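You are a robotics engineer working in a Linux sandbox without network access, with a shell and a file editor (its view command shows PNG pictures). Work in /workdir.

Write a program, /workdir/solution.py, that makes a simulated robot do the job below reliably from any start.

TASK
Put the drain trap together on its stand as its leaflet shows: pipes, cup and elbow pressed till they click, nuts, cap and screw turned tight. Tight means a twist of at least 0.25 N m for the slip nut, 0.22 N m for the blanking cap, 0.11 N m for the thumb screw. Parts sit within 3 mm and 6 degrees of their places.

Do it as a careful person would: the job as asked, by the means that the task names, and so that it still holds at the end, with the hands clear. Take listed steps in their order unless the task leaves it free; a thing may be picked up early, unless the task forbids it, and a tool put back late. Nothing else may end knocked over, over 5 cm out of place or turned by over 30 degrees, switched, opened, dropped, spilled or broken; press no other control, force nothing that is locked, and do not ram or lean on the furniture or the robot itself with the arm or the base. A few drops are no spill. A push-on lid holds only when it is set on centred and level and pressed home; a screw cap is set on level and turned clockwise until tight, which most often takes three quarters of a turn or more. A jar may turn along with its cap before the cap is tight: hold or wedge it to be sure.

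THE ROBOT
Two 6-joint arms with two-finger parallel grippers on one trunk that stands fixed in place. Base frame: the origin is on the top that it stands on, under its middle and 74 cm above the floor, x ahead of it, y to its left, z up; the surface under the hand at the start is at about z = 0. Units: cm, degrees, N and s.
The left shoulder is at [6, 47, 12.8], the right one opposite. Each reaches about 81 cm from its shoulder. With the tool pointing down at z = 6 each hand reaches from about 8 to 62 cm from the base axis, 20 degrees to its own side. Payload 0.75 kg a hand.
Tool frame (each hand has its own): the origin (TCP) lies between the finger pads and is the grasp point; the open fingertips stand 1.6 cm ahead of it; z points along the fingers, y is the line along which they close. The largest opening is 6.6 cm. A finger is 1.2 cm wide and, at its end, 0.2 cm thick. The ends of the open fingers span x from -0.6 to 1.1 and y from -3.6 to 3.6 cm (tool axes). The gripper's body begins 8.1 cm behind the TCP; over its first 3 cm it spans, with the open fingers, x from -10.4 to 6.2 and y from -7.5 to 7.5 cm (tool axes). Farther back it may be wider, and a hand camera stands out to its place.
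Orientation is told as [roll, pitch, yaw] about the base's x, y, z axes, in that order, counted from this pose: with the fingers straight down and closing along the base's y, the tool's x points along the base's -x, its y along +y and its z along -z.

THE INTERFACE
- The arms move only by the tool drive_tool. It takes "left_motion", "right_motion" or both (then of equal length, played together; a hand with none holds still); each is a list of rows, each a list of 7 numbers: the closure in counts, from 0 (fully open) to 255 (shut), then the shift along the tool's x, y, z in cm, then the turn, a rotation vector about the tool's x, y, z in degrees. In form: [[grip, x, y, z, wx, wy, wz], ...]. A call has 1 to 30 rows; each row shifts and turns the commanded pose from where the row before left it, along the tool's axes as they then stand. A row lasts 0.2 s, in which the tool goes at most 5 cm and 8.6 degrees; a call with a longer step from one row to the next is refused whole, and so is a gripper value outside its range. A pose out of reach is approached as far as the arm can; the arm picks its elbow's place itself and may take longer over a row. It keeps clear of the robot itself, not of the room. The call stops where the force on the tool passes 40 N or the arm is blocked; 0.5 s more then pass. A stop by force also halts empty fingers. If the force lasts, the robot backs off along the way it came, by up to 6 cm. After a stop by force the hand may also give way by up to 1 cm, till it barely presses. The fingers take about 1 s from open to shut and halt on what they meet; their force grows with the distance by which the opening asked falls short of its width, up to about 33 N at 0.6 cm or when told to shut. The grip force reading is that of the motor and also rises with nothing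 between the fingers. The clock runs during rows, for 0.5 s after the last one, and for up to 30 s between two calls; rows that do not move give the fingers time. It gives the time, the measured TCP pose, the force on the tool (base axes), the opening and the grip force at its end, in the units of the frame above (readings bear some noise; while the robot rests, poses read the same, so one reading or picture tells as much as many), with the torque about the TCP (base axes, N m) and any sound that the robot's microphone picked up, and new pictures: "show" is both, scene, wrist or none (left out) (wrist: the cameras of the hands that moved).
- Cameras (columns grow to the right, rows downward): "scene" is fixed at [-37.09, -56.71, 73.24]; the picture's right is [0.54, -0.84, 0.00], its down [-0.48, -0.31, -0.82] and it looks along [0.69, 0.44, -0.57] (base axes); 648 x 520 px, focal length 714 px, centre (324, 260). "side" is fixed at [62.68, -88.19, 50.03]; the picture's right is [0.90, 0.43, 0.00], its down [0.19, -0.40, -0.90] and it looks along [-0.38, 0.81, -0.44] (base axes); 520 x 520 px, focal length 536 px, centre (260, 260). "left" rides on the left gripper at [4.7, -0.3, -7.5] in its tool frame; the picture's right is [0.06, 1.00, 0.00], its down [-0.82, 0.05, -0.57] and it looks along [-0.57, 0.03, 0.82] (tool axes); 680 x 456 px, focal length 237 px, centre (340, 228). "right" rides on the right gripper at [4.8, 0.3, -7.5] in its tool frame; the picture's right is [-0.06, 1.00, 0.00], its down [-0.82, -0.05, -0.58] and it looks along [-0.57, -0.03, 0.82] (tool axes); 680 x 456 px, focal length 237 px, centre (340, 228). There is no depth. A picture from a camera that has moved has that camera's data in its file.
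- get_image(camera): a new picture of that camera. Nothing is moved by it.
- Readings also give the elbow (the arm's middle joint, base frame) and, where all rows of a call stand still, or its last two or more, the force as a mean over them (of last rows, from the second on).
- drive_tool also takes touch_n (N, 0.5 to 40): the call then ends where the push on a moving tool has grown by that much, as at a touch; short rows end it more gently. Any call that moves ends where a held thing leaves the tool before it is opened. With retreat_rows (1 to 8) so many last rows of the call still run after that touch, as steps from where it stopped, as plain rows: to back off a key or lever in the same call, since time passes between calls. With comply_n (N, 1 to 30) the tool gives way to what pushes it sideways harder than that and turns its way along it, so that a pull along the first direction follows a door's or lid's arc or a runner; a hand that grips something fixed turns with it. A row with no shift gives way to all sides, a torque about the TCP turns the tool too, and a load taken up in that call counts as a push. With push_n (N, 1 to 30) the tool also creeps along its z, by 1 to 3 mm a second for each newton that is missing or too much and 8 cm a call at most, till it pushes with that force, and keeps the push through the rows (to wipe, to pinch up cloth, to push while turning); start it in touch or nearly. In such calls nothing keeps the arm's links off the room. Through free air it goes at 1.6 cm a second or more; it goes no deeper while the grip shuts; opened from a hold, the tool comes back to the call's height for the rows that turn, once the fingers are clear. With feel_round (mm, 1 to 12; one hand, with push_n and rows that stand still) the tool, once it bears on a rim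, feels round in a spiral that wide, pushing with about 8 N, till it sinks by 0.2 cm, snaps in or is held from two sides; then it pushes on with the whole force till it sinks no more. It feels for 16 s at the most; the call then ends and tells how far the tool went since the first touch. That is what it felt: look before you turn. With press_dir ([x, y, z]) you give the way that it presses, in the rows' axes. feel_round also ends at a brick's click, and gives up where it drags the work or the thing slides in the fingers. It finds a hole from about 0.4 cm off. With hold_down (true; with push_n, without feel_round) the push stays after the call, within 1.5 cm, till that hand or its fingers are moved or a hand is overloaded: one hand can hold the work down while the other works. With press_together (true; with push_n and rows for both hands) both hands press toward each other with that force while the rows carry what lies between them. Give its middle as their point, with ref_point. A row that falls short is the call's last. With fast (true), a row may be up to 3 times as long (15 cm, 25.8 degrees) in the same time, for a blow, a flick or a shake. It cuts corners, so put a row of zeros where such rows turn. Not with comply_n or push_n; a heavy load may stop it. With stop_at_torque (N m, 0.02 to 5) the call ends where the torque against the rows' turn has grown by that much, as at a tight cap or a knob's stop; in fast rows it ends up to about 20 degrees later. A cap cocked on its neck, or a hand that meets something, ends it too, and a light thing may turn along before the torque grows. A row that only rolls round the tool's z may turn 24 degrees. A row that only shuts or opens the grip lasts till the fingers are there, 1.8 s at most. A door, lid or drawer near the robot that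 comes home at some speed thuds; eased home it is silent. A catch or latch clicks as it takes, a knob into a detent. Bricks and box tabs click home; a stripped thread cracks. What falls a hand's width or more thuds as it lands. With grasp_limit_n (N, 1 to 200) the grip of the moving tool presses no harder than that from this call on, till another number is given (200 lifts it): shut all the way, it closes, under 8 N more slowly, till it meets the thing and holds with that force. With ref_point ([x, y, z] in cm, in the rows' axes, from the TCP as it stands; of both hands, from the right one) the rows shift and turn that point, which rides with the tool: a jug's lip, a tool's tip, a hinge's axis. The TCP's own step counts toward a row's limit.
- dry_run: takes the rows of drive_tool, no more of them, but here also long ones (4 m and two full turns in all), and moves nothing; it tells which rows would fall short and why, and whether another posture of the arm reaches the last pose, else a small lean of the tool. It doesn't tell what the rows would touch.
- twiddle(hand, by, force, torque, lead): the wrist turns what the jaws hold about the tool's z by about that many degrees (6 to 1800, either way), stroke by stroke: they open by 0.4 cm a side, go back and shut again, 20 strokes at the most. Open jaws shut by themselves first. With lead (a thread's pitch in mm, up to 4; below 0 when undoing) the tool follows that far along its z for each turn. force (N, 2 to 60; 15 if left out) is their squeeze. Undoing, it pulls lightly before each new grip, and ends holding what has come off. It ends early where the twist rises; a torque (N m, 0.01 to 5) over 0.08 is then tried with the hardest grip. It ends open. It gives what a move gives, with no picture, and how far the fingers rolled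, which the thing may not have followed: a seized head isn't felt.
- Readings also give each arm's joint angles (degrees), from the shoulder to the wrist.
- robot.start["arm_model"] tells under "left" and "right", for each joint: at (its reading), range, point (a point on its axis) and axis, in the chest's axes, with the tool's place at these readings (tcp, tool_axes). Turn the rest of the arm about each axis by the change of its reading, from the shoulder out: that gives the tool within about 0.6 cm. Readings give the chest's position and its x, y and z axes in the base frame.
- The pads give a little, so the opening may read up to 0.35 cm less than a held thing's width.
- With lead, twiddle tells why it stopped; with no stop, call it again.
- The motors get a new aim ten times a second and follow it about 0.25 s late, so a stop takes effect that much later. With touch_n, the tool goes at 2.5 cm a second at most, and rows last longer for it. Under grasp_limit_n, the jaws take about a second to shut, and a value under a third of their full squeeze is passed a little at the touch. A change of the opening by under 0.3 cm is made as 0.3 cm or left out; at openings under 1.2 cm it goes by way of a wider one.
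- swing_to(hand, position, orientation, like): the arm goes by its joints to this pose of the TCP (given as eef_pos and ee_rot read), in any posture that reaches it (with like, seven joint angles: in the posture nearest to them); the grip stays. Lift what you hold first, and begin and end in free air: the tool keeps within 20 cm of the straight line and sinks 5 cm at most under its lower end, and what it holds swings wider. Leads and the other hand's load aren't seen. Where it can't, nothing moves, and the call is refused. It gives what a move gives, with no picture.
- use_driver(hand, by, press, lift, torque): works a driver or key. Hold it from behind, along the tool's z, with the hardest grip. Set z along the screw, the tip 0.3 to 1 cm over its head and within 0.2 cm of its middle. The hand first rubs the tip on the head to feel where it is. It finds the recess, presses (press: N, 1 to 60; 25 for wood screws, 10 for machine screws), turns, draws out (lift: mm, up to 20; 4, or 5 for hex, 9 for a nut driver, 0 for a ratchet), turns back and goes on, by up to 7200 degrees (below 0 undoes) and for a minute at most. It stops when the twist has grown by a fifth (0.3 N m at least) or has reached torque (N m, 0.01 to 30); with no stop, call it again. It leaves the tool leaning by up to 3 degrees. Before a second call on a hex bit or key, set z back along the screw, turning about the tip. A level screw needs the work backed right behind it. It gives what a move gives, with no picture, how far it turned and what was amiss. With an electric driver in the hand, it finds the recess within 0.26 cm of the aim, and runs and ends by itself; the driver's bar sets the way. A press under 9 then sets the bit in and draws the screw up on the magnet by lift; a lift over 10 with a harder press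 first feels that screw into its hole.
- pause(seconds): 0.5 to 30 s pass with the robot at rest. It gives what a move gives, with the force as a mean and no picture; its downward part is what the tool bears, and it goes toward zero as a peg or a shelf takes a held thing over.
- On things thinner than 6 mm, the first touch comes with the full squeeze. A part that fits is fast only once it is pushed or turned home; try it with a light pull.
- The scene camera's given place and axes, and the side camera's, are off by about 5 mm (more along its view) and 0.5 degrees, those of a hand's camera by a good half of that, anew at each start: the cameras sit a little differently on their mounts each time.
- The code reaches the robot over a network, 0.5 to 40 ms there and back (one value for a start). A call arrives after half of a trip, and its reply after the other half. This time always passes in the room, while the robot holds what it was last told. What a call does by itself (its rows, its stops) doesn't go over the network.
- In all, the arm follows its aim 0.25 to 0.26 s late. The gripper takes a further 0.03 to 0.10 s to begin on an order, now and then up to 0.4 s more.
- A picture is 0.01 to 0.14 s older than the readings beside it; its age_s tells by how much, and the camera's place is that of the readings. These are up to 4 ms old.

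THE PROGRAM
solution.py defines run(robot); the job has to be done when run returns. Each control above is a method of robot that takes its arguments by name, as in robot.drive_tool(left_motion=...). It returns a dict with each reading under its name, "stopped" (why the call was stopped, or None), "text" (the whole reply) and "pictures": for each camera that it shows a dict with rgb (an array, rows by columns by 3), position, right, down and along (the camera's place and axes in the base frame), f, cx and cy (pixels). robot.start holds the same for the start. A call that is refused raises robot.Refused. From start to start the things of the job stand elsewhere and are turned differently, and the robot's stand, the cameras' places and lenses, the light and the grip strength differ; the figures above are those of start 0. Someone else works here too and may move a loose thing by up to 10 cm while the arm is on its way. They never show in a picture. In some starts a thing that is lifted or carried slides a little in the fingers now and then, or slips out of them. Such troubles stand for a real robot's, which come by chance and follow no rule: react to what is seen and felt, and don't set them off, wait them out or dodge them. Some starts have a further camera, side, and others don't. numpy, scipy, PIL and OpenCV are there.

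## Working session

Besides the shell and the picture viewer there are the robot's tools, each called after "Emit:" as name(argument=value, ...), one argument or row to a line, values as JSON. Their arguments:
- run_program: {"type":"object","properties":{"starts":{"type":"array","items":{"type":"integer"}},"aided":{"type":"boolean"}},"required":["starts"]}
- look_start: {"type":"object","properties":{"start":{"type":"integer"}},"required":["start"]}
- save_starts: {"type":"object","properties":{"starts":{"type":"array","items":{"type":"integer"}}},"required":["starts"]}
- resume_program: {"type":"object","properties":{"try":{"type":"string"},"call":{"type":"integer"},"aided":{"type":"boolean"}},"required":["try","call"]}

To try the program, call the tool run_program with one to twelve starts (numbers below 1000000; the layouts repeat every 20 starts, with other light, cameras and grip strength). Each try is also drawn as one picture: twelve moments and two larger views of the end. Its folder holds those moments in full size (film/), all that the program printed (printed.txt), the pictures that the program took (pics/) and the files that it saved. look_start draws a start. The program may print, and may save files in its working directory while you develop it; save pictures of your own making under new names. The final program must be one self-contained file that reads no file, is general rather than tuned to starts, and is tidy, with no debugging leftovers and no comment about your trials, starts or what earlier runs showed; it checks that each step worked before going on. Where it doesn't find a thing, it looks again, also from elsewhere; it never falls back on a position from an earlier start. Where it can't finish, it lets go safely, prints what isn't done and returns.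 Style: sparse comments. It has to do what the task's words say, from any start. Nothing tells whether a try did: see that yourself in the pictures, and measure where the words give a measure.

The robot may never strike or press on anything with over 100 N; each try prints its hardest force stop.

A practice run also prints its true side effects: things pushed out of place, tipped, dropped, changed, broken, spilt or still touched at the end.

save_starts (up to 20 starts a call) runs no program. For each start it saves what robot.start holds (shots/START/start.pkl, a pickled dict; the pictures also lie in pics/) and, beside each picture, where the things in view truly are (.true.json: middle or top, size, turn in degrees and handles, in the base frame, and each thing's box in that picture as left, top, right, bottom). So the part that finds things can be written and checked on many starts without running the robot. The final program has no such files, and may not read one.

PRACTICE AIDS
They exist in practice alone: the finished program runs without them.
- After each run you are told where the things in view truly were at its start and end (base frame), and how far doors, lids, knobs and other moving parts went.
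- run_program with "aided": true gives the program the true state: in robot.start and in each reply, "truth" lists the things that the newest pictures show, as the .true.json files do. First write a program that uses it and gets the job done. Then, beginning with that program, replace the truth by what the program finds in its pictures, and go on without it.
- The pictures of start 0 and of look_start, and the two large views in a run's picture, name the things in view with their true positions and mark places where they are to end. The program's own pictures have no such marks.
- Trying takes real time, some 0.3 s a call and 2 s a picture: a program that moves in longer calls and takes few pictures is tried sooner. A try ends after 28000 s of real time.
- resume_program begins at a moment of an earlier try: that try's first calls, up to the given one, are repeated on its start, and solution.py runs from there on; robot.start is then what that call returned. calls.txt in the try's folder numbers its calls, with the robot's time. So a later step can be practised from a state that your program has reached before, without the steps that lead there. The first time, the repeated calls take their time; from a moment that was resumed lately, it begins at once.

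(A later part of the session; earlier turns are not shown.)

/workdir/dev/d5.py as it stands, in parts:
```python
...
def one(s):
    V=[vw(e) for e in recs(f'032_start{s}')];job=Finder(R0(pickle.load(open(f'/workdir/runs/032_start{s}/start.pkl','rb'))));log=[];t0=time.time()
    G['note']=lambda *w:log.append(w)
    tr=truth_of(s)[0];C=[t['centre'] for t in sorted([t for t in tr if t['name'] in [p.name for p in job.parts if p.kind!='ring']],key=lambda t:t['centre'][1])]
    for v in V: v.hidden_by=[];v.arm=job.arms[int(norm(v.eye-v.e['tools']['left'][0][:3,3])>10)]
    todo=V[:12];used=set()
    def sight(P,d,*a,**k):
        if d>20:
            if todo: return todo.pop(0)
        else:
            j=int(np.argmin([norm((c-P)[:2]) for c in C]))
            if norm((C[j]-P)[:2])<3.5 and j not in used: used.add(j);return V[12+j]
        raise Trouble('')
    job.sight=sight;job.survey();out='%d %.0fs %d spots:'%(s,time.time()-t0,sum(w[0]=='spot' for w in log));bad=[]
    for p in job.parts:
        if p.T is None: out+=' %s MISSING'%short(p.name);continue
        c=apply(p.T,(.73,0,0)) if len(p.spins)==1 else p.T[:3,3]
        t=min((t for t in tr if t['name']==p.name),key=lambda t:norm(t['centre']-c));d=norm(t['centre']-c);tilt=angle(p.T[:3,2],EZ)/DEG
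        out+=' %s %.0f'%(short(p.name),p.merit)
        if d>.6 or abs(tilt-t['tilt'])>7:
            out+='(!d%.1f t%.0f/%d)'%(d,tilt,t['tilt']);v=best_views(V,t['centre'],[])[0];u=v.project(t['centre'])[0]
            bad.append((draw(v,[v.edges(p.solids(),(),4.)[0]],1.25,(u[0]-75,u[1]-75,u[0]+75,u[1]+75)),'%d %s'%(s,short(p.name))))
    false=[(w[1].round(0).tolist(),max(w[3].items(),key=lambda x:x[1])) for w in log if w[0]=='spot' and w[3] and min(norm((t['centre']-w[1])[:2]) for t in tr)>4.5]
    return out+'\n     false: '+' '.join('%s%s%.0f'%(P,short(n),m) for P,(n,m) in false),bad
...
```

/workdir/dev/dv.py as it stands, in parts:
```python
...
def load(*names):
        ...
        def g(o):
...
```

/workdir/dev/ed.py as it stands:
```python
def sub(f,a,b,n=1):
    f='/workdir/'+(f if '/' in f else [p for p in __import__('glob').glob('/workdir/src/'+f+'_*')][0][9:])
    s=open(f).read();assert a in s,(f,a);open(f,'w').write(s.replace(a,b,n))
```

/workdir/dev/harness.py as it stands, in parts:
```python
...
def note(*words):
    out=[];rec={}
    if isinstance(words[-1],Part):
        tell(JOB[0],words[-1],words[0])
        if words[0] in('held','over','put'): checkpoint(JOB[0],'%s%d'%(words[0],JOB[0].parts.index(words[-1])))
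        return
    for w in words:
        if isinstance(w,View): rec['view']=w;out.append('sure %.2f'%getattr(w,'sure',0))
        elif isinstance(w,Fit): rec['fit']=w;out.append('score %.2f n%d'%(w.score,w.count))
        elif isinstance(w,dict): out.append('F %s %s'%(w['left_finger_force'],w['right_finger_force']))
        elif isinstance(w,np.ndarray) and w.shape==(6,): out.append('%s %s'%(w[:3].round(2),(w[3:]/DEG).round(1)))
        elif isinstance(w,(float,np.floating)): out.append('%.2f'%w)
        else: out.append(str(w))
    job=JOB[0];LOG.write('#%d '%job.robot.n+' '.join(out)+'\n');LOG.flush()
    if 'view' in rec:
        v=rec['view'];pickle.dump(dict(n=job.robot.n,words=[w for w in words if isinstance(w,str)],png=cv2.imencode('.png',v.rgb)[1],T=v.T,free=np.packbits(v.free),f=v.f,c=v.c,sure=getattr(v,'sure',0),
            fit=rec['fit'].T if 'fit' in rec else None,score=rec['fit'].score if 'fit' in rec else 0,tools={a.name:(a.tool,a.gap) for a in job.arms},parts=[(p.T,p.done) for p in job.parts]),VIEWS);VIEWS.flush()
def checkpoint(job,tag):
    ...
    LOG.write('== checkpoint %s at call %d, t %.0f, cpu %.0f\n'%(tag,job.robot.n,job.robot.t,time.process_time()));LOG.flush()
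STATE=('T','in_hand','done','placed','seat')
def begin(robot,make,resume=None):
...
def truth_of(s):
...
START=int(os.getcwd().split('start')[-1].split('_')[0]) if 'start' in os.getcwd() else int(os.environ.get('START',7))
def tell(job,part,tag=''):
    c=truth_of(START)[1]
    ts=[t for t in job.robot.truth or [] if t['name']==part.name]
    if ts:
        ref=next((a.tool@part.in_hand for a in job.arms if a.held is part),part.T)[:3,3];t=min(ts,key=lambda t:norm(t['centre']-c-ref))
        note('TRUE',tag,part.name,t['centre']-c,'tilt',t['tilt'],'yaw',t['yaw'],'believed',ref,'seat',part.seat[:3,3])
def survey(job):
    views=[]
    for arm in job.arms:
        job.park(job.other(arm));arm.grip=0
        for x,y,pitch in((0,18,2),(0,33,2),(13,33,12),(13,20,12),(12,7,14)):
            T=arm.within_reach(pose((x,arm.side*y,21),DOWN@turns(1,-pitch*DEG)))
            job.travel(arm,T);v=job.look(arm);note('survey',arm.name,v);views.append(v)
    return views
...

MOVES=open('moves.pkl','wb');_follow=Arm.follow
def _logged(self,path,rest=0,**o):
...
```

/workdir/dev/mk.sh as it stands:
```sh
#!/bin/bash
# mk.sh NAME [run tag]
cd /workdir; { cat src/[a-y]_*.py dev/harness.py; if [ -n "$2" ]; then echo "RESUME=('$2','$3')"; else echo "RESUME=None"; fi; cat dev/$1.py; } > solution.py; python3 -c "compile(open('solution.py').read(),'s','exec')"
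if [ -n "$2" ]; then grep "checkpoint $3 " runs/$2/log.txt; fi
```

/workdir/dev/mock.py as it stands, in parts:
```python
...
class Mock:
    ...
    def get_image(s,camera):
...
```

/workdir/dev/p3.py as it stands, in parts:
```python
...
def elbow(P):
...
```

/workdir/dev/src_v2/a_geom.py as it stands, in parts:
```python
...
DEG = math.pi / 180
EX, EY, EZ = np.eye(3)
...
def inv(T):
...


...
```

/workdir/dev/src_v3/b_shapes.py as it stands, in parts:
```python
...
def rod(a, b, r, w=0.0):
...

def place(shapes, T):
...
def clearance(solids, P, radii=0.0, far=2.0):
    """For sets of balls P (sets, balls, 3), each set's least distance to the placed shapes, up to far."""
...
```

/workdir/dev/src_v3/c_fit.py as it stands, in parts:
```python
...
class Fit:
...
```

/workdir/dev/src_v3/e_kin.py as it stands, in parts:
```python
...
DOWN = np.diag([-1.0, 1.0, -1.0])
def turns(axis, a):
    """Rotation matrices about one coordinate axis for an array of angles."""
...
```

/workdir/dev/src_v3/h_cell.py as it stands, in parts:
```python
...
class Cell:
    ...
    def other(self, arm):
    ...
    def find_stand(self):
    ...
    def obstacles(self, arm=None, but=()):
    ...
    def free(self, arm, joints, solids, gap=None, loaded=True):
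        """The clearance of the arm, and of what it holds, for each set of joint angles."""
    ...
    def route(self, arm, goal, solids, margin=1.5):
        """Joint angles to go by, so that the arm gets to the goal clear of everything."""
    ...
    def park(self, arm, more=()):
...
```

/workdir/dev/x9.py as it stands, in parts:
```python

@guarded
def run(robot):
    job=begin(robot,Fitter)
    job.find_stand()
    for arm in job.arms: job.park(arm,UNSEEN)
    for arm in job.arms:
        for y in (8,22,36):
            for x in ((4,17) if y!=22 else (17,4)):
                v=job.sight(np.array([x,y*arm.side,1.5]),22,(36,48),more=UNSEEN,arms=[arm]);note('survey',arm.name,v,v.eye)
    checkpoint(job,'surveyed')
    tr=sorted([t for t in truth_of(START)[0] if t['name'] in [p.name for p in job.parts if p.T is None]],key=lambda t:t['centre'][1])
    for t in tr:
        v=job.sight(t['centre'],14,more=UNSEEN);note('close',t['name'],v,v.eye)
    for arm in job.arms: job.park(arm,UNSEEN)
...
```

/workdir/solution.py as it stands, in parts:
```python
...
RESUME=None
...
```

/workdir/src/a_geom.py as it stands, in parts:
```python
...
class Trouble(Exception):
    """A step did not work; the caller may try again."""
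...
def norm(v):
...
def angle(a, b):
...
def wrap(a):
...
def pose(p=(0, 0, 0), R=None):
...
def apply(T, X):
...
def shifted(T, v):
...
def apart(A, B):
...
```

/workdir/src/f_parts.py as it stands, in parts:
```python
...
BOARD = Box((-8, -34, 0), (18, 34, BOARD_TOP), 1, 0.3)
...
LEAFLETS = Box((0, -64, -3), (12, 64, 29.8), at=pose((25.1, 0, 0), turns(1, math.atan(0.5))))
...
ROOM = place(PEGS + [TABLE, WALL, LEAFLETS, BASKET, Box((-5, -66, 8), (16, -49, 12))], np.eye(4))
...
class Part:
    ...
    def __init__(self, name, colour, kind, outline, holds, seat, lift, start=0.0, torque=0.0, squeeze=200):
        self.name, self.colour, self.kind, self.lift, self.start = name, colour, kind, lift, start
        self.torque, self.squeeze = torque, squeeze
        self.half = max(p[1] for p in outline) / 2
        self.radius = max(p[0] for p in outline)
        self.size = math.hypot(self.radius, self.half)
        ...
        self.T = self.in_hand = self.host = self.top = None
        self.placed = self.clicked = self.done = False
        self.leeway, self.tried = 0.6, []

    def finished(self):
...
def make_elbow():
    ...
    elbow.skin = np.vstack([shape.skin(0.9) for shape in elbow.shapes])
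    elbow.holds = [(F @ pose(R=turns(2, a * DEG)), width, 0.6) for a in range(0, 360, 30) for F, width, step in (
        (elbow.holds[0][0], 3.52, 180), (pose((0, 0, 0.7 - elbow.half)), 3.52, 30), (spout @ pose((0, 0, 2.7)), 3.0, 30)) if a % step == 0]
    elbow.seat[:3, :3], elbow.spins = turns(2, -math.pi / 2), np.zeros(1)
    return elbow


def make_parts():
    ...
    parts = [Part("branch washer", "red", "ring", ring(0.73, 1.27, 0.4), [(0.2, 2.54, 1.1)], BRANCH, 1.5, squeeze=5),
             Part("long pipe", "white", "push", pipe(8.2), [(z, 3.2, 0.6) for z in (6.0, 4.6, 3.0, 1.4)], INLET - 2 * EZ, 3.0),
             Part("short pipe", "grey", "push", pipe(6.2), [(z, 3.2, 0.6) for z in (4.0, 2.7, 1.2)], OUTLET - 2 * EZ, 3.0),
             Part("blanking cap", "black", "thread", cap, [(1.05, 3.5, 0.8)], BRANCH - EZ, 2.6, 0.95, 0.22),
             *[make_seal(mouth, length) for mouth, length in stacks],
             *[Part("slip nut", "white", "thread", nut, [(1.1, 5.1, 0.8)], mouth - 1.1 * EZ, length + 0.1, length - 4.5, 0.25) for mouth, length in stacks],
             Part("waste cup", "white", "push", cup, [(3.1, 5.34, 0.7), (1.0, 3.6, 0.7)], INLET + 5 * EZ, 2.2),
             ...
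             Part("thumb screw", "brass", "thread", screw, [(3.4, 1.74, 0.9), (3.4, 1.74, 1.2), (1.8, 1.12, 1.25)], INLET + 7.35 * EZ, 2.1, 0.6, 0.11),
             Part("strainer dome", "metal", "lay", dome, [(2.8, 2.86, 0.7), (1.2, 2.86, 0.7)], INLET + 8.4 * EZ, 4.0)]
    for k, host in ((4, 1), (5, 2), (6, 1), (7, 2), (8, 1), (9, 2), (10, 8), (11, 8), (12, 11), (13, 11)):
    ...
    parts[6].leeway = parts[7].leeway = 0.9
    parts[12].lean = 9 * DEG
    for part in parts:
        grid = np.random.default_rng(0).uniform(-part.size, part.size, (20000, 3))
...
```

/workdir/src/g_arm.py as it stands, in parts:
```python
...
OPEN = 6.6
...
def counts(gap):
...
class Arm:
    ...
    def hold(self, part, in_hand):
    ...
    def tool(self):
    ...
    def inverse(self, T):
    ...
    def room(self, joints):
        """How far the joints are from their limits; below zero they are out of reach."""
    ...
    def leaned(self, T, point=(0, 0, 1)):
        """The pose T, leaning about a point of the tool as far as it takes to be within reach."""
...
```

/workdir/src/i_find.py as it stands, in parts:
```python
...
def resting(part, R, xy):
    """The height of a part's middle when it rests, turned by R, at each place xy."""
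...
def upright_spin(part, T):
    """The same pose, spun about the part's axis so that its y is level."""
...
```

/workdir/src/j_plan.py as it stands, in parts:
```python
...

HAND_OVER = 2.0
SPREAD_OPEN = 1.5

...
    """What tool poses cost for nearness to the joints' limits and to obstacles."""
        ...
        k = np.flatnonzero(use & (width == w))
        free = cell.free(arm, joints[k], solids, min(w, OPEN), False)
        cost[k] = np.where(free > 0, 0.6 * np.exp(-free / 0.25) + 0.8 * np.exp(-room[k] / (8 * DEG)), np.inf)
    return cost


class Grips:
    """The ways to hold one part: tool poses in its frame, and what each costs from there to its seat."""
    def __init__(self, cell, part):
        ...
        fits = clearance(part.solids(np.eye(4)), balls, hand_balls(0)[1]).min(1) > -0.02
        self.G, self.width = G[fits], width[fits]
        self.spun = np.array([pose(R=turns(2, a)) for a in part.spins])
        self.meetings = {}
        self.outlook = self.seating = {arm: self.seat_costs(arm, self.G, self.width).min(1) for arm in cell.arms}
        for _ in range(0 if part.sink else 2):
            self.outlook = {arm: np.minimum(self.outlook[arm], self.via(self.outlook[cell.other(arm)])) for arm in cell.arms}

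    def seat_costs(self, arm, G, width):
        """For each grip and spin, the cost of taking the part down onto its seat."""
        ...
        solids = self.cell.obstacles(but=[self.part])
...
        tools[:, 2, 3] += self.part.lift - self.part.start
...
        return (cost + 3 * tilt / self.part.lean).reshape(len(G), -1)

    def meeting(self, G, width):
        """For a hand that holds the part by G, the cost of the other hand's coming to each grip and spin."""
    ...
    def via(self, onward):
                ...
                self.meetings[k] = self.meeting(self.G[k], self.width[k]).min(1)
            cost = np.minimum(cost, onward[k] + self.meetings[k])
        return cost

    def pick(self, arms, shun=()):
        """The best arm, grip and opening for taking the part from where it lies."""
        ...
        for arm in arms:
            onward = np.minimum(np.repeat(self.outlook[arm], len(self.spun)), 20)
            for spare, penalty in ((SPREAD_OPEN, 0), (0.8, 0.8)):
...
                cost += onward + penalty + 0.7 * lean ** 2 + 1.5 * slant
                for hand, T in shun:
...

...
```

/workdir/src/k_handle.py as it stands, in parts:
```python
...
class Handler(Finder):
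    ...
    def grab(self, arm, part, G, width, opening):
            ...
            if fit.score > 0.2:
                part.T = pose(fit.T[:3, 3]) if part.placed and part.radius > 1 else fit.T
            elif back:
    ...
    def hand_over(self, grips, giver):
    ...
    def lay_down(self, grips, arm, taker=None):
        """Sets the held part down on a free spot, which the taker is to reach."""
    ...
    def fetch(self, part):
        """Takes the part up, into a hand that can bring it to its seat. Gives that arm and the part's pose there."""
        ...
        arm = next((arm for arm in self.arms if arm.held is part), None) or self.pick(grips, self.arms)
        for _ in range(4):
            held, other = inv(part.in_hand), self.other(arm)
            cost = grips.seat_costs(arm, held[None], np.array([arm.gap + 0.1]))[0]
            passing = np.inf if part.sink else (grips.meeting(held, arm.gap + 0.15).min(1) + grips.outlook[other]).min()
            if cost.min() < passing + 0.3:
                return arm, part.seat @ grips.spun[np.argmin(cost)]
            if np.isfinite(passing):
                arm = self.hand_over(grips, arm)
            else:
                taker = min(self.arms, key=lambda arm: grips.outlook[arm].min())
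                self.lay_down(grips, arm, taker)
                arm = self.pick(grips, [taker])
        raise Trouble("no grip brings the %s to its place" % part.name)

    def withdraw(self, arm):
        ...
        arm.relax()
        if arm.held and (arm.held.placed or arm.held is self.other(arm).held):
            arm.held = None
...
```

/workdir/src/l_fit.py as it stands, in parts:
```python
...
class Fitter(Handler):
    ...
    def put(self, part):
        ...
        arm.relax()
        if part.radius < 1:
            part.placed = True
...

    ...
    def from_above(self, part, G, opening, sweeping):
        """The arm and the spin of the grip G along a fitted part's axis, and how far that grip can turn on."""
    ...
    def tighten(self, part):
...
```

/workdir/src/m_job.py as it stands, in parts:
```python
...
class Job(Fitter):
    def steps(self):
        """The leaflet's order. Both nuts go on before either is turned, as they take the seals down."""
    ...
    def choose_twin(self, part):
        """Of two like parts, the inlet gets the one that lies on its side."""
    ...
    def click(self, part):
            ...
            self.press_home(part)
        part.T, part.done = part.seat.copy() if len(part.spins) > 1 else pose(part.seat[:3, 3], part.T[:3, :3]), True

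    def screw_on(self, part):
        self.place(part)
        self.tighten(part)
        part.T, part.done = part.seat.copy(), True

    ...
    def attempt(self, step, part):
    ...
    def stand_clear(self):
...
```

```bash
cd /workdir/dev; python3 - <<'E'
from ed import *
sub('j','self.outlook = self.seating = ','self.outlook = ')
sub('k','pose(fit.T[:3, 3]) if part.placed and part.radius > 1 else fit.T','pose(fit.T[:3, 3]) if part.placed else fit.T')
sub('k','if arm.held and (arm.held.placed or arm.held is self.other(arm).held):','if arm.held and arm.held.placed:')
sub('m','''        part.T, part.done = part.seat.copy() if len(part.spins) > 1 else pose(part.seat[:3, 3], part.T[:3, :3]), True
''','''        part.T, part.done = pose(part.seat[:3, 3], turns(2, math.atan2(part.T[1, 0], part.T[0, 0]))), True
''')
sub('m','''        self.tighten(part)
''','''        if not part.done:
            self.tighten(part)
''')
s=open('harness.py').read()
a=s.index('def survey(job)');b=s.index("MOVES=open")
s=s[:a]+s[b:]
a=s.index('def tell(');b=s.index("MOVES=open")
s=s[:a]+'''def tell(job,part,tag=''):
    c=truth_of(START)[1]
    held=next((a for a in job.arms if a.held is part),None);T=held.tool@part.in_hand if held else part.T
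    ts=[dict(t,centre=t['centre']-c) for t in job.robot.truth or [] if t['name']==part.name]
    if tag.startswith('found') and not any(p.placed for p in job.parts): ts=ts or [t for t in truth_of(START)[0] if t['name']==part.name]+ts
    if tag.startswith('found'): ts=[t for t in truth_of(START)[0] if t['name']==part.name]
    if T is None: return note('TRUE',tag,part.name,'unknown',*[t['centre'] for t in ts],'')
    if not ts: return note('TRUE',tag,part.name,'believed',T[:3,3],'')
    t=min(ts,key=lambda t:norm(t['centre']-T[:3,3]))
    note('TRUE',tag,part.name,t['centre'],'tilt',t['tilt'],'yaw',t['yaw'],'believed',T[:3,3],'tilt %.0f'%(angle(T[:3,2],EZ)/DEG))
'''+s[b:]
s=s.replace('''        tell(JOB[0],words[-1],words[0])
        if words[0] in('held','over','put'): checkpoint(JOB[0],'%s%d'%(words[0],JOB[0].parts.index(words[-1])))
''','''        tell(JOB[0],words[-1],' '.join('%.0f'%w if isinstance(w,float) else str(w) for w in words[:-1]))
        if words[0]=='held': checkpoint(JOB[0],'%s%d'%(words[0],JOB[0].parts.index(words[-1])))
''')
s=s.replace("elif isinstance(w,dict): out","elif isinstance(w,dict) and 'text' in w: out").replace("STATE=('T','in_hand','done','placed','seat')","STATE=('T','in_hand','done','placed','clicked')")
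s=s.replace("and w.shape==(6,): out","and w.shape==(6,) and words[0]!='snug': out")
s=s.replace("png=cv2.imencode('.png',v.rgb)[1]","png=cv2.imencode('.jpg',v.rgb,[1,95,cv2.IMWRITE_JPEG_SAMPLING_FACTOR,cv2.IMWRITE_JPEG_SAMPLING_FACTOR_444])[1],arm=v.arm.name,wood=v.arm.wood")
s=s.replace("parts=[(p.T,p.done) for p in job.parts])","parts=[(p.T,p.done,p.placed,p.in_hand) for p in job.parts])")
open('harness.py','w').write(s)
open('x10.py','w').write('''
@guarded
def run(robot):
    job=begin(robot,Job,RESUME)
    try:
        if not RESUME: job.find_stand()
        for k,(step,part) in enumerate(job.steps()):
            if RESUME and (part.finished() or step==job.place and part.placed): continue
            job.attempt(step,part);checkpoint(job,'step%d'%k)
    except Trouble as t: print('STOPPED',t);note('STOPPED',str(t))
    job.stand_clear();checkpoint(job,'end')
    if job.robot.truth: job.robot.get_image(camera='scene');[tell(job,p,'END') for p in job.parts]
''')
E
df -h /workdir | tail -1; du -sh ../runs; du -sh ../runs/025_start7/*| sort -h | tail -4
cat > p1.py <<'E'
"""offline planner check on surveyed poses: pick -> (hand over | relay) -> seat for every part"""
import sys;sys.path.insert(0,'/workdir/dev')
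from sv import *
G=load(*'abcdefghijklm');globals().update(G)
from multiprocessing import Pool
short=lambda n:n.split()[1 if n[-4:]!='pipe' else 0][:4]
class R0:
    def __init__(s,st): s.start=st
def one(s):
    job=Job(R0(pickle.load(open(f'/workdir/shots/{s}/start.pkl','rb'))));tr,c=truth_of(s);base=pose(-c);t0=time.time()
    feet=[rod(a.shoulder*[1,1,0],a.shoulder*[1,1,.2],11) for a in job.arms]
    job.fixed=job.fixed+place([rod((0,0,0),(0,0,12),7),rod((0,0,6),(-22,0,60),4)]+feet,base)
    for a in job.arms: a.state[6:9]=a.shoulder-c
    tr=sorted(tr,key=lambda t:-t['centre'][1])
    for p in job.parts:
        t=next((t for t in tr if t['name']==p.name),None)
        if t is None: p.T=pose((20,50,1));continue
        tr=[x for x in tr if x is not t];best=None
        for az in np.arange(0,360,15):
            for roll in((-90,90) if len(p.spins)==1 else (0,)):
                R=turns(2,az*DEG)@turns(1,t['tilt']*DEG)@turns(2,roll*DEG);T=pose(t['centre']-R@[.73*(len(p.spins)==1),0,0],R)
                e=abs(resting(p,R,T[:2,3])-T[2,3])+.001*abs(wrap((az-t['yaw']-90)*DEG))
                if best is None or e<best[0]: best=e,T
        p.T=best[1]
    def goto(arm,T): arm.q=arm.inverse(T)-arm.state[:6]
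    def travel(arm,T,but=(),more=()):
        goal=arm.inverse(T)
        if arm.room(goal)<-3*DEG: raise Trouble('out of reach')
        job.route(arm,goal,job.obstacles(arm,but)+list(more));goto(arm,T)
    job.travel=travel;log=[]
    def grab(arm,part,G,w,o):
        arm.grip=counts(o);arm.gap=o;travel(arm,arm.leaned(part.T@G@pose((0,0,-5.5))));goto(arm,part.T@G);arm.gap=w-.1;arm.grip=255;arm.hold(part,inv(G));log.append(arm.name[0])
    job.grab=grab;job.check_hold=lambda *a:None;job.watch=lambda arm,part,d:Fit(part.T)
    for a in job.arms: a.glide=lambda T,*x,a=a,**k:goto(a,T);a.fingers=lambda g,a=a:setattr(a,'gap',g)
    ld=job.lay_down
    def lay(*a): log.append('~');ld(*a)
    job.lay_down=lay;out='%d:'%s
    for p in job.parts:
        log.clear()
        try:
            arm,seat=job.fetch(p);job.park(job.other(arm));travel(arm,arm.leaned(shifted(seat,(p.lift+.8)*EZ)@inv(p.in_hand)))
            out+=' %s %s%.0f'%(short(p.name),''.join(log),angle(arm.tool[:3,2],-EZ)/DEG)
            for a in job.arms: a.held=None
            p.T=p.seat.copy();p.placed=True
            if p.torque: F,w,d=p.holds[0];r=job.from_above(p,F@pose((0,0,d),DOWN),min(w+1.3,OPEN),True);out+='/%s%d'%(r[0].name[0],r[2])
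            if p.top: r=job.from_above(p,pose((0,0,p.top[0]-p.half+2),DOWN),p.top[1]+.3,False)
        except Trouble as t: out+=' %s %s !!%s!!'%(short(p.name),''.join(log),t)
        for a in job.arms: a.held=None
        p.T=p.seat.copy();p.placed=True
    return out+' %.0fs'%(time.time()-t0)
if __name__=='__main__':
    for o in Pool(2).imap(one,list(map(int,sys.argv[1:]))): print(o)
E
time python3 p1.py 1 5 2>&1 | tail
```

```text
/dev/vda        252G  3.2G   78G   4% /
1.4G	../runs
3.2M	../runs/025_start7/film
3.6M	../runs/025_start7/start.pkl
30M	../runs/025_start7/pics
33M	../runs/025_start7/views.pkl
1: wash r0 long lr0 shor rl30 cap r1/l90 seal l14 seal r0 nut l15/r255 nut r0/r210 cup lr0 elbo  !!no grip reaches the outlet elbow!! gask l~r0 flan r15 scre lr0/r255 dome r7 20s
5: wash r15 long lr0 shor rl16 cap r15/l90 seal l0 seal r0 nut l0/l255 nut r0/r210 cup lr15 elbo rl30 gask l0 flan r30 scre rlr~lr !!no grip brings the thumb screw to its place!! dome r15 20s
real	0m20.402s
user	0m39.607s
sys	0m0.577s
```

```bash
cd /workdir/dev; python3 - <<'E'
from ed import *
sub('j','''        cost = rate(self.cell, arm, tools, width + 0.8, solids, tilt < self.part.lean)
        tools[:, 2, 3] += self.part.lift - self.part.start
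        cost += 0.5 * rate(self.cell, arm, tools, width + 0.8, solids, np.isfinite(cost))
        return (cost + 3 * tilt / self.part.lean).reshape(len(G), -1)''','''        cost = np.where(tilt < self.part.lean, 3 * tilt / self.part.lean, np.inf)
        for share, T in ((1, tools), (0.5, shifted(tools, (self.part.lift - self.part.start) * EZ))):
            for k in np.flatnonzero(np.isfinite(cost) & self.part.slender):
                leaned = arm.leaned(T[k])
                T[k], cost[k] = leaned, cost[k] + (apart(leaned, T[k])[1] / (5 * DEG)) ** 3
            cost += share * rate(self.cell, arm, T, width + 0.8, solids, cost < 12)
        return cost.reshape(len(G), -1)''')
sub('f','''    parts[12].lean = 9 * DEG
''','''    parts[12].lean, parts[12].slender = 6.5 * DEG, True
''')
sub('f','self.placed = self.clicked = self.done = False','self.placed = self.clicked = self.done = self.slender = False')
sub('l','if part.radius < 1:','if part.slender:')
E
time python3 p1.py 0 2 3 4 5 6 7 8 9 10 11 12 13 14 15 16 17 18 19 2>&1 | tail -20
```

```text
0: wash r0 long lr0 shor r45 cap l15/l90 seal l7 seal r14 nut l15/r255 nut r0/r210 cup lr0 elbo rlr0 gask l12 flan l15 scre lr0/r255 dome rl30 22s
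2: wash r0 long lr0 shor rl30 cap r1/l90 seal l14 seal r0 nut l15/r255 nut r7/r210 cup l16 elbo  !!no grip reaches the outlet elbow!! gask l~r0 flan l30 scre  !!no grip reaches the thumb screw!! dome r7 21s
3: wash r0 long lr0 shor lr0 cap r1/l90 seal l14 seal r0 nut l15/r255 nut r0/r210 cup l16 elbo rlr0 gask l~r0 flan l30 scre rlr0/r255 dome l30 27s
4: wash r0 long  !!no grip reaches the long pipe!! shor r45 cap r1/l90 seal l14 seal r0 nut l15/r255 nut r7/r210 cup l16 elbo rlr0 gask l~r0 flan l30 scre lr0/r255 dome rl30 25s
5: wash r15 long lr0 shor rl16 cap r15/l90 seal l0 seal r0 nut l0/l255 nut r0/r210 cup lr15 elbo rl30 gask l0 flan r30 scre lrlrl !!no grip brings the thumb screw to its place!! dome r15 18s
6: wash r30 long lr15 shor lr0 cap r~lrl0/l90 seal l0 seal r0 nut l7/l255 nut r0/r210 cup lr30 elbo rl15 gask l0 flan l0 scre lrl0/l255 dome r30 19s
7: wash r0 long lr0 shor lr0 cap r1/l90 seal l14 seal r0 nut l15/r255 nut r0/r210 cup l16 elbo  !!no grip reaches the outlet elbow!! gask l~r0 flan r0 scre rlrlr !!no grip brings the thumb screw to its place!! dome r7 28s
8: wash r0 long lr0 shor rl30 cap r1/l90 seal l14 seal r0 nut l15/r255 nut r0/r210 cup l16 elbo rlr0 gask l~r0 flan r0 scre rlr0/r255 dome l30 28s
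9: wash r0 long rl15 shor rl30 cap r1/l90 seal l14 seal r0 nut l15/r255 nut r0/r210 cup l16 elbo rlr0 gask l~r0 flan l30 scre lr0/r255 dome r7 23s
10: wash r30 long lr15 shor rl7 cap r~l~l30/l90 seal l0 seal r0 nut l7/l255 nut r0/r210 cup l30 elbo rlr0 gask l0 flan l0 scre lrl0/l255 dome l7 22s
11: wash r0 long lr0 shor rl30 cap r0/l90 seal l7 seal r14 nut l7/r255 nut r15/r210 cup l15 elbo rlr0 gask l12 flan l30 scre rlr0/r255 dome r7 20s
12: wash r0 long lr0 shor lr0 cap l7/l90 seal l14 seal r0 nut l15/r255 nut r0/r210 cup l16 elbo  !!no grip reaches the outlet elbow!! gask l~r0 flan l30 scre lr0/r255 dome r7 21s
13: wash r0 long lr0 shor rl30 cap r7/l90 seal l14 seal r0 nut l15/r255 nut r7/r210 cup l16 elbo  !!no grip reaches the outlet elbow!! gask l~r0 flan l45 scre rlr0/r255 dome r7 24s
14: wash r0 long lr0 shor r45 cap r1/l90 seal l14 seal r0 nut l15/r255 nut r0/r210 cup l16 elbo  !!no grip reaches the outlet elbow!! gask l~r0 flan l30 scre rlr0/r255 dome r15 22s
15: wash r0 long rl15 shor rlr0 cap r7/l90 seal l14 seal r0 nut l15/r255 nut r0/r210 cup l16 elbo rlr0 gask l~r0 flan r30 scre rlr0/r255 dome lr7 27s
16: wash r0 long lr0 shor lr0 cap r1/l90 seal l14 seal r0 nut l15/r255 nut r0/r210 cup l16 elbo rlr0 gask l~r0 flan l30 scre rlr0/r255 dome r7 26s
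17: wash r0 long rl15 shor lr0 cap r1/l90 seal l14 seal r0 nut l15/r255 nut r0/r210 cup l16 elbo rlr0 gask l~r0 flan l30 scre rlr0/r255 dome r7 23s
18: wash r30 long lr15 shor  !!no grip reaches the short pipe!! cap rlrl0/l90 seal l0 seal r0 nut l0/l255 nut r7/r210 cup l0 elbo rl15 gask l0 flan l7 scre rl0/l255 dome r30 19s
19: wash r30 long l45 shor rl7 cap rlrl0/l90 seal l0 seal r0 nut l0/l255 nut r7/r210 cup l0 elbo rl15 gask l0 flan l0 scre rl0/l255 dome r30 10s
real	3m35.416s
user	7m4.797s
sys	0m2.361s
```

```bash
cd /workdir/dev; python3 - <<'E'
from ed import *
sub('k','''        for _ in range(4):
            held, other = inv(part.in_hand), self.other(arm)
            cost = grips.seat_costs(arm, held[None], np.array([arm.gap + 0.1]))[0]
            passing = np.inf if part.sink else (grips.meeting(held, arm.gap + 0.15).min(1) + grips.outlook[other]).min()
            if cost.min() < passing + 0.3:
                return arm, part.seat @ grips.spun[np.argmin(cost)]
            if np.isfinite(passing):
                arm = self.hand_over(grips, arm)
            else:
                taker = min(self.arms, key=lambda arm: grips.outlook[arm].min())
                self.lay_down(grips, arm, taker)
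                arm = self.pick(grips, [taker])
''','''        for count in range(6):
            held, other = inv(part.in_hand), self.other(arm)
            cost = grips.seat_costs(arm, held[None], np.array([arm.gap + 0.1]))[0]
            passing = np.inf if part.sink else (grips.meeting(held, arm.gap + 0.15).min(1) + grips.outlook[other]).min()
            relay = grips.relay if (arm.tool @ part.in_hand)[2, 2] > 0.5 or np.isinf(passing) else np.inf
            note("options", cost.min(), passing, relay)
            if cost.min() < min(passing, relay) + 0.3 + 0.5 * count ** 2:
                return arm, part.seat @ grips.spun[np.argmin(cost)]
            if passing < relay:
                arm = self.hand_over(grips, arm)
            else:
                self.lay_down(grips, arm, grips.fitter)
                arm = self.pick(grips, [grips.fitter])
''')
sub('j','''        for _ in range(0 if part.sink else 2):''','''        self.fitter = min(cell.arms, key=lambda arm: self.outlook[arm].min())
        self.relay = RELAY + self.outlook[self.fitter].min()
        for _ in range(0 if part.sink else 2):''')
sub('j','HAND_OVER = 2.0','HAND_OVER, RELAY = 2.0, 3.5')
sub('j','''            onward = np.minimum(np.repeat(self.outlook[arm], len(self.spun)), 20)
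''','''            onward = np.minimum(np.repeat(self.outlook[arm], len(self.spun)), self.relay + 0.5 if part.T[2, 2] > 0.5 and len(arms) > 1 else 20)
''')
s=open('p1.py').read()
s=s.replace("    def goto(","    if os.path.exists(f'/tmp/poses{s}.pkl'):\n        for p,T in zip(job.parts,pickle.load(open(f'/tmp/poses{s}.pkl','rb'))): p.T=T\n    if os.environ.get('V'): G['note']=lambda *w:log.append(str(np.round(w[1:],1)))\n    def goto(").replace("            arm,seat=job.fetch(p)","            job.choose_twin(p);arm,seat=job.fetch(p)").replace("        try:\n","        try:\n            if os.environ.get('V') and short(p.name) not in os.environ['V']: p.T=p.seat.copy();p.placed=True;continue\n")
open('p1.py','w').write(s)
s=open('d5.py').read()
s=s.replace("job.survey();","job.survey();pickle.dump([p.T for p in job.parts],open(f'/tmp/poses{s}.pkl','wb'));").replace("out+=' %s %.0f'%(short(p.name),p.merit)","out+=' %s %.0f'%(short(p.name),next(w[2] for w in log[::-1] if w[0]=='found' and w[3] is p))")
open('d5.py','w').write(s)
E
python3 d5.py 1 2 4 7 | grep -v false; V="elbo scre long" python3 p1.py 1 2 4 5 7
```

```text
1 26s 21 spots: wash 14 long 48 shor 44 cap 17 seal 21 seal 14 nut 58 nut 57 cup 44 elbo 46 gask 20 flan 61 scre 19 dome 31
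2 29s 24 spots: wash 14 long 54 shor 49 cap 12 seal 21 seal 19 nut 65 nut 62 cup 66 elbo 46 gask 19 flan 62 scre 19 dome 37
4 26s 21 spots: wash 14 long 23 shor 46 cap 22 seal 9 seal 16 nut 57 nut 57 cup 64 elbo 46 gask 18 flan 57 scre 22 dome 40
7 21s 17 spots: wash 14 long 40 shor 50 cap 16 seal 18 seal 23 nut 69 nut 56 cup 66 elbo 32 gask 19 flan 61 scre 17 dome 38
1: long l[inf 2.2 inf]r[0.1 4.3 3.6]0 elbo  !!no free way for the right arm!! scre  !!no free way for the right arm!! 8s
2: long l[inf 2.3 inf]r[0.1 4.3 inf]0 elbo  !!no grip reaches the outlet elbow!! scre r[inf 5.5 inf]l[inf 8.1 3.7]~r[inf 5.3 inf]l[inf 2.3 inf]r[0.2 4.7 inf]0/r255 10s
4: long  !!no grip reaches the long pipe!! elbo r[inf 4.4 inf]l[inf 2.1 inf]r[0.1 4.2 inf]0 scre l[inf 2.5 inf]r[0.2 4.7 3.7]0/r255 9s
5: long l[inf 2.3 inf]r[0.2 4.4 3.7]0 elbo  !!no free way for the right arm!! scre  !!no free way for the right arm!! 8s
7: long l[inf 2.2 inf]r[0.1 4.3 3.6]0 elbo r[inf 4.6 inf]l[inf 2.5 inf]r[0.9 4.2 3.6]15 scre r[inf  5. inf]l[inf 2.3 inf]r[0.2 4.7 inf]0/r255 4s
```

```bash
cd /workdir/dev; cat > p2.py <<'E'
from p1 import *
for s,k in((2,9),(4,1),(7,1),(0,8),(1,8),(8,12)):
    job=Job(R0(pickle.load(open(f'/workdir/shots/{s}/start.pkl','rb'))));tr,c=truth_of(s)
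    for a in job.arms: a.state[6:9]=a.shoulder-c
    if not os.path.exists(f'/tmp/poses{s}.pkl'): continue
    p=job.parts[k];p.T=upright_spin(p,pickle.load(open(f'/tmp/poses{s}.pkl','rb'))[k]);g=Grips(job,p)
    print(s,p.name,p.T[:3,3],'z',p.T[:3,2],'x',p.T[:3,0],'to leaflet %.2f'%clearance([x for x in ROOM if x[0] is LEAFLETS],apply(p.T,p.skin)[None])[0],len(g.G))
    tools=p.T@(g.spun@g.G[:,None]).reshape(-1,4,4);w=np.repeat(g.width,len(g.spun));ok=(-tools[:,2,2]>.47)&(abs(tools[:,2,1])<.62)
    for a in job.arms:
        J=a.inverse(tools);r=ok&(a.room(J)>0)&(J[:,4]>.25)
        fr=[job.free(a,J[i:i+1],job.obstacles(but=[p]),w[i]+.8,False)[0] for i in np.flatnonzero(r)]
        print('  ',a.name,ok.sum(),r.sum(),np.sort(fr)[::-1][:6])
E
python3 p2.py; for s in 0 1 2 3 4 5 6 7 8 9 10 11 12 13 14 15 16 17 18 19; do python3 - <<E
from dv import *
tr,c=truth_of($s);print($s,c[:2],[(t['name'].split()[-1][:4],t['centre'].round(1).tolist(),t['tilt'],t['yaw']) for t in tr if t['centre'][0]>21.5 or t['centre'][1]<-37])
E
done
```

```text
2 outlet elbow [ 11.425 -28.866   2.622] z [ 0.353 -0.936 -0.015] x [ 0.931  0.353 -0.097] to leaflet 2.00 327
   left 20 0 []
   right 20 14 [-0.19  -0.245 -0.308 -0.485 -0.497 -0.505]
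4 long pipe [23.463 13.431  1.656] z [-0.012 -1.    -0.009] x [-0.    -0.009  1.   ] to leaflet 0.63 104
   left 328 117 [-0.157 -0.159 -0.167 -0.169 -0.178 -0.18 ]
   right 328 13 [-0.409 -0.422 -0.461 -0.476 -0.489 -0.513]
7 long pipe [21.049 11.924  2.419] z [-0.952 -0.299 -0.057] x [-0.055 -0.017  0.998] to leaflet 0.50 104
   left 320 103 [1.394 1.373 1.281 1.26  1.229 1.187]
   right 320 32 [1.26  1.072 0.768 0.731 0.639 0.61 ]
1 waste cup [21.082 32.423  2.603] z [ 0.917 -0.059  0.396] x [-0.395  0.025  0.918] to leaflet 1.51 33
   left 105 59 [2.    1.997 1.968 1.858 1.825 1.589]
   right 105 0 []
0 [27.3 -5.5] [('dome', [21.6, -18.9, 1.4], 89, -94.0), ('nut', [10.3, -38.0, 1.0], 0, 170.0), ('cup', [23.8, 29.7, 3.2], 123, -47.0)]
1 [32.3 -5.5] []
2 [32.3 -5.5] [('nut', [3.6, -39.0, 1.0], 0, 10.0)]
3 [32.3 -5.5] [('scre', [21.7, -7.5, 0.9], 90, 103.0)]
4 [32.3 -5.5] [('pipe', [23.5, 13.3, 1.5], 90, 14.0)]
5 [32.3 -0.5] [('scre', [21.6, 3.9, 0.9], 90, 166.0)]
7 [32.3 -5.5] []
8 [32.3 -5.5] [('pipe', [21.7, 0.8, 1.6], 90, -44.0), ('scre', [23.5, -23.4, 0.9], 90, 176.0)]
9 [32.3 -5.5] []
11 [27.3 -5.5] [('scre', [21.7, -7.7, 0.9], 90, -19.0)]
12 [32.3 -5.5] [('elbo', [-0.3, -37.4, 1.7], 90, 160.0)]
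13 [32.3 -5.5] []
14 [32.3 -5.5] [('nut', [7.5, -38.4, 1.0], 0, 78.0)]
15 [32.3 -5.5] []
17 [32.3 -5.5] [('scre', [23.3, -26.7, 0.9], 90, 137.0)]Traceback (most recent call last):
  File "<stdin>", line 2, in <module>
KeyError: 'tilt'
Traceback (most recent call last):
  File "<stdin>", line 2, in <module>
KeyError: 'tilt'
Traceback (most recent call last):
  File "<stdin>", line 2, in <module>
KeyError: 'tilt'
Traceback (most recent call last):
  File "<stdin>", line 2, in <module>
KeyError: 'tilt'
Traceback (most recent call last):
  File "<stdin>", line 2, in <module>
KeyError: 'tilt'
```

```bash
cd /workdir/dev; cat > p2.py <<'E'
from p1 import *
s,k=2,9
job=Job(R0(pickle.load(open(f'/workdir/shots/{s}/start.pkl','rb'))));tr,c=truth_of(s)
for a in job.arms: a.state[6:9]=a.shoulder-c
p=job.parts[k];p.T=upright_spin(p,pickle.load(open(f'/tmp/poses{s}.pkl','rb'))[k]);g=Grips(job,p)
tools=p.T@g.G;w=g.width;ok=(-tools[:,2,2]>.47)&(abs(tools[:,2,1])<.62);a=job.arms[1];J=a.inverse(tools)
for i in np.flatnonzero(ok):
    fr=[job.free(a,J[i:i+1],[x],w[i]+.8,False)[0] for x in job.obstacles(but=[p])];j=np.argmin(fr)
    print(w[i],g.G[i][:3,2].round(2),g.G[i][:3,1].round(2),'lean %.0f slant %.2f room %.0f'%(angle(tools[i][:3,2],-EZ)/DEG,tools[i][2,1],a.room(J[i])/DEG),'%.2f'%fr[j],job.obstacles(but=[p])[j][0] is BOARD)
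E
python3 p2.py
```

```text
3.0 [-0.71 -0.61  0.35] [-0.    0.5   0.87] lean 57 slant 0.48 room -5 -0.57 True
3.0 [-0.5  -0.75  0.43] [-0.    0.5   0.87] lean 45 slant 0.48 room 5 -0.49 True
3.0 [-0.26 -0.84  0.48] [-0.    0.5   0.87] lean 35 slant 0.48 room 8 -0.51 True
3.0 [-0.5  -0.87  0.  ] [-0.  0.  1.] lean 36 slant -0.01 room -6 0.17 True
3.0 [-0.26 -0.97  0.  ] [-0.  0.  1.] lean 21 slant -0.01 room -6 0.21 True
3.0 [-0. -1.  0.] [-0.  0.  1.] lean 6 slant -0.01 room -6 0.32 True
3.0 [-0.71 -0.61 -0.35] [-0.   -0.5   0.87] lean 58 slant -0.51 room -9 -4.30 False
3.0 [-0.5  -0.75 -0.43] [-0.   -0.5   0.87] lean 46 slant -0.51 room 10 -0.51 True
3.0 [-0.26 -0.84 -0.48] [-0.   -0.5   0.87] lean 37 slant -0.51 room 13 -0.52 True
3.0 [-0.   -0.87 -0.5 ] [-0.   -0.5   0.87] lean 31 slant -0.51 room 17 -0.53 True
3.0 [ 0.26 -0.84 -0.48] [-0.   -0.5   0.87] lean 32 slant -0.51 room 26 -0.50 True
3.52 [-0.35 -0.61  0.71] [ 0.87 -0.5   0.  ] lean 54 slant -0.58 room 22 -0.57 True
3.52 [-0.43 -0.75  0.5 ] [ 0.87 -0.5   0.  ] lean 45 slant -0.58 room 22 -0.52 True
3.0 [-0.5  -0.75  0.43] [ 0.   -0.5  -0.87] lean 45 slant -0.48 room 14 -3.05 False
3.0 [-0.71 -0.61  0.35] [ 0.   -0.5  -0.87] lean 57 slant -0.48 room -6 -6.00 False
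3.52 [ 0.48 -0.84  0.26] [0.87 0.5  0.  ] lean 28 slant 0.41 room 13 -0.31 True
3.52 [ 0.5  -0.87 -0.  ] [0.87 0.5  0.  ] lean 24 slant 0.41 room 11 -0.19 True
3.52 [ 0.48 -0.84 -0.26] [0.87 0.5  0.  ] lean 29 slant 0.41 room 13 -0.24 True
3.0 [ 0.26 -0.84 -0.48] [ 0.    0.5  -0.87] lean 32 slant 0.51 room 33 -0.52 True
3.0 [-0.   -0.87 -0.5 ] [ 0.    0.5  -0.87] lean 31 slant 0.51 room 37 -0.51 True
```

```bash
cd /workdir/dev; python3 - <<'E'
from ed import *
sub('f','''    elbow.holds = [(F @ pose(R=turns(2, a * DEG)), width, 0.6) for a in range(0, 360, 30) for F, width, step in (
        (elbow.holds[0][0], 3.52, 180), (pose((0, 0, 0.7 - elbow.half)), 3.52, 30), (spout @ pose((0, 0, 2.7)), 3.0, 30)) if a % step == 0]
''','''    spots = [(elbow.holds[0][0], 3.52, 0.6, 180), (pose((0, 0, 0.7 - elbow.half)), 3.52, 0.6, 30), (spout @ pose((0, 0, 2.7)), 3.0, 0.6, 30),
             (pose((0, 0, 0.45 - elbow.half)), 3.52, 0.95, 30), (spout @ pose((0, 0, 2.9)), 3.0, 0.95, 30)]
    elbow.holds = [(F @ pose(R=turns(2, a * DEG)), width, depth) for F, width, depth, step in spots for a in range(0, 360, step)]
''')
sub('f','[(z, 3.2, 0.6) for z in (6.0, 4.6, 3.0, 1.4)]','[(z, 3.2, 0.6) for z in (6.0, 4.6, 3.0, 1.4)] + [(z, 3.2, 1.15) for z in (5.6, 1.6)]')
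sub('f','[(z, 3.2, 0.6) for z in (4.0, 2.7, 1.2)]','[(z, 3.2, 0.6) for z in (4.0, 2.7, 1.2)] + [(z, 3.2, 1.15) for z in (3.9, 1.2)]')
sub('f','[(2.8, 2.86, 0.7), (1.2, 2.86, 0.7)]','[(2.8, 2.9, 0.7), (1.2, 2.9, 0.7), (2.6, 2.9, 1.15)]')
sub('f','[(1.05, 3.5, 0.8)]','[(1.05, 3.5, 0.8), (1.3, 3.5, 1.1)]')
sub('f','[(1.1, 5.1, 0.8)]','[(1.1, 5.1, 0.8), (1.3, 5.1, 1.1)]')
sub('j','''def rate(cell, arm, tools, width, solids, worth=None):''','''def rate(cell, arm, tools, width, solids, worth=None, graze=0.0):''')
sub('j','min(w, OPEN), False)\n','min(w, OPEN), False) + graze\n')
sub('j','''        self.G, self.width = G[fits], width[fits]
''','''        self.G, self.width = G[fits], width[fits]
        self.shallow = np.repeat([2 * max(depth - part.holds[0][2], 0) for _, _, depth in part.holds], len(part.tilts))[fits]
''')
sub('j','self.seat_costs(arm, self.G, self.width).min(1) for','self.seat_costs(arm, self.G, self.width).min(1) + self.shallow for')
sub('j','''cost = np.minimum(cost, onward[k] + self.meetings[k])''','''cost = np.minimum(cost, onward[k] + self.meetings[k] + self.shallow)''')
sub('j','''            for spare, penalty in ((SPREAD_OPEN, 0), (0.8, 0.8)):
                cost = rate(self.cell, arm, tools, width + spare, solids, (lean < 62 * DEG) & (slant < 0.62))
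                cost += 0.5 * rate(self.cell, arm, tools @ pose((0, 0, -5)), width + spare, solids, np.isfinite(cost))
                cost += 0.5 * rate(self.cell, arm, tools, width - 0.3, solids, np.isfinite(cost))
''','''            for spare, graze, penalty in ((SPREAD_OPEN, 0, 0), (0.8, 0, 0.8), (0.6, 0.3, 8)):
                cost = rate(self.cell, arm, tools, width + spare, solids, (lean < 62 * DEG) & (slant < 0.62) & (onward + penalty < best[0]), graze)
                cost += 0.5 * rate(self.cell, arm, tools @ pose((0, 0, -5)), width + spare, solids, np.isfinite(cost))
                cost += 0.5 * rate(self.cell, arm, tools, width - 0.3, solids, np.isfinite(cost), graze)
''')
s=open('p1.py').read()
s=s.replace("            if p.top:","            goto(arm,arm.leaned(arm.tool@pose((0,0,-3))));job.park(arm)\n            if p.top:").replace("tr=sorted(tr,","tr=sorted([t for t in tr if 'tilt' in t],")
open('p1.py','w').write(s)
E
python3 p1.py 1 2 4 5 6 7 | cut -c1-250; ./mk.sh x10; START=7 timeout 100 python3 mock.py 7 2>&1 | tail -3; tail -5 /tmp/mock/log.txt
```

```text
1: wash r0 long lr0 shor rl30 cap r1/l90 seal l14 seal r0 nut l15/r255 nut r0/r210 cup lr0 elbo rlr0 gask l~r0 flan r15 scre lr0/r255 dome r7 32s
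2: wash r0 long lr0 shor r45 cap r30/l90 seal l14 seal r0 nut l15/r255 nut r7/r210 cup l16 elbo rlr0 gask l~r0 flan l30 scre rlr0/r255 dome r7 31s
4: wash r0 long lr0 shor r30 cap r1/l90 seal l14 seal r0 nut l15/r255 nut r0/r210 cup l16 elbo rlr0 gask l~r0 flan l30 scre lr0/r255 dome rl30 25s
5: wash r15 long lr0 shor rl16 cap r15/l90 seal l0 seal r0 nut l0/l255 nut r0/r210 cup lr15 elbo rl30 gask l0 flan r30 scre lrlr~lrl !!no grip brings the thumb screw to its place!! dome r15 24s
6: wash r30 long lr15 shor lr0 cap r~lrl0/l90 seal l0 seal r0 nut l7/l255 nut r0/r210 cup lr30 elbo rl15 gask l0 flan l0 scre lrl0/l255 dome r30 29s
7: wash r0 long lr0 shor lr0 cap r1/l90 seal l14 seal r0 nut l15/r255 nut r0/r210 cup l16 elbo rlr0 gask l~r0 flan r0 scre rlr0/r255 dome r7 29s
  return (r - b) / wood[0], g - (r + b) / 2 - wood[1], (r + g + b) / 3 - wood[2]
ValueError: matrix contains invalid numeric entries
calls 17
                                ~~~~~~^^^^^^^^^^^^^^^^^^^^^^^^^^^^^^^^^^^^^^^^^^^^^^^^^^^^^^^^^^^^^^^^^^^^^^^^^^
  File "/workdir/solution.py", line 1319, in assign
    chosen = [(i, j) for i, j in zip(*linear_sum_assignment(-merit)) if j < len(table[i]) and table[i][j]]
                                      ~~~~~~~~~~~~~~~~~~~~~^^^^^^^^
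ValueError: matrix contains invalid numeric entries
```

```bash
cd /workdir/dev; cat > mock2.py <<'E'
"""crash test of the whole job: blind kinematic robot, fits always agree. mock2.py START [fail rate]"""
import sys,os,runpy,pickle,numpy as np
from mock import Mock
s=int(sys.argv[1]);rate=float(sys.argv[2]) if len(sys.argv)>2 else 0;os.environ['START']=str(s);os.makedirs('/tmp/mock',exist_ok=True);os.chdir('/tmp/mock')
g={};exec(compile(open('/workdir/solution.py').read(),'/workdir/solution.py','exec'),g);rng=np.random.default_rng(s)
class M(Mock):
    def drive_tool(m,**k):
        r=Mock.drive_tool(m,**k);job=g['JOB'][0]
        for a in job.arms:
            if a.name+'_motion' in k:
                if a.grip==255: m.gap[a.name]=r[a.name+'_finger_gap']=W[0]-.1
                if 'push_n' in k and rng.random()<.5: r['text']='heard: snap'+' pop'*(rng.random()<rate)
                if 'stop_at_torque' in k and rng.random()<.5: r['stopped']='torque'
                if a.held and rng.random()<rate*.05: r['text']='the held thing left the tool'
            r[a.name+'_torque']=[0,0,.5]
        return r
W=[0];grab=g['Handler'].grab
def gr(self,arm,part,G,width,o): W[0]=width;grab(self,arm,part,G,width,o)
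g['Handler'].grab=gr
fit=lambda views,e,T,C,*a,**k:(e(views[0],T),g['Fit'](T,C,.6 if rng.random()>rate*.1 else .1,100))[1]
real=g['search'];find=g['Cell'].find_stand
def fs(self): find(self);g['search']=g['refine']=fit;g['evidence']=lambda *a:10;g['guesses']=lambda p,v,xy:[p.T]
g['Cell'].find_stand=fs
def survey(self):
    for a in self.arms: a.wood=(1,0,0)
    for p,T in zip(self.parts,pickle.load(open(f'/tmp/poses{s}.pkl','rb'))):
        if not p.placed: p.T=T
g['Finder'].survey=survey
st=g['Fitter'].stroke
def stroke(self,arm,part,sweep):
    t=st(self,arm,part,sweep)
    if t: part.in_hand=g['inv'](arm.tool)@part.seat
    return t
g['Fitter'].stroke=stroke
m=M(s);g['run'](m);print('calls',m.n)
E
(time python3 mock2.py 7 2>&1 | tail -12) 2>&1 | grep -v '^$\|user\|sys'; tail -4 /tmp/mock/log.txt | cut -c1-200
```

```text
branch washer: the hand is held off the branch washer
branch washer: the hand is held off the branch washer
branch washer: the hand is held off the branch washer
branch washer: the hand is held off the branch washer
branch washer: the hand is held off the branch washer
branch washer: the hand is held off the branch washer
branch washer: the hand is held off the branch washer
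branch washer: the hand is held off the branch washer
STOPPED the branch washer could not be fitted
calls 118
real	0m2.338s
   #132 t0 drive_tool : 
   #133 t0 drive_tool : 
   #134 t0 drive_tool : 
== checkpoint end at call 134, t 0, cpu 4
```

```bash
cd /workdir/dev; sed -i "s/^class M(Mock):/g['FRICTION']*=1e-3;g['SAG']*=0\nclass M(Mock):/" mock2.py; (time python3 mock2.py 7 2>&1 | tail -12) 2>&1 | grep -v '^$\|user\|sys'; tail -8 /tmp/mock/log.txt | cut -c1-200
```

```text
calls 398
real	0m14.635s
#537 TRUE put strainer dome believed [ 0.    1.07 21.25] 
== checkpoint step15 at call 537, t 0, cpu 26
   #538 t0 drive_tool : 
   #539 t0 drive_tool : 
   #540 t0 drive_tool : 
   #541 t0 drive_tool : 
   #542 t0 drive_tool : 
== checkpoint end at call 542, t 0, cpu 26
```

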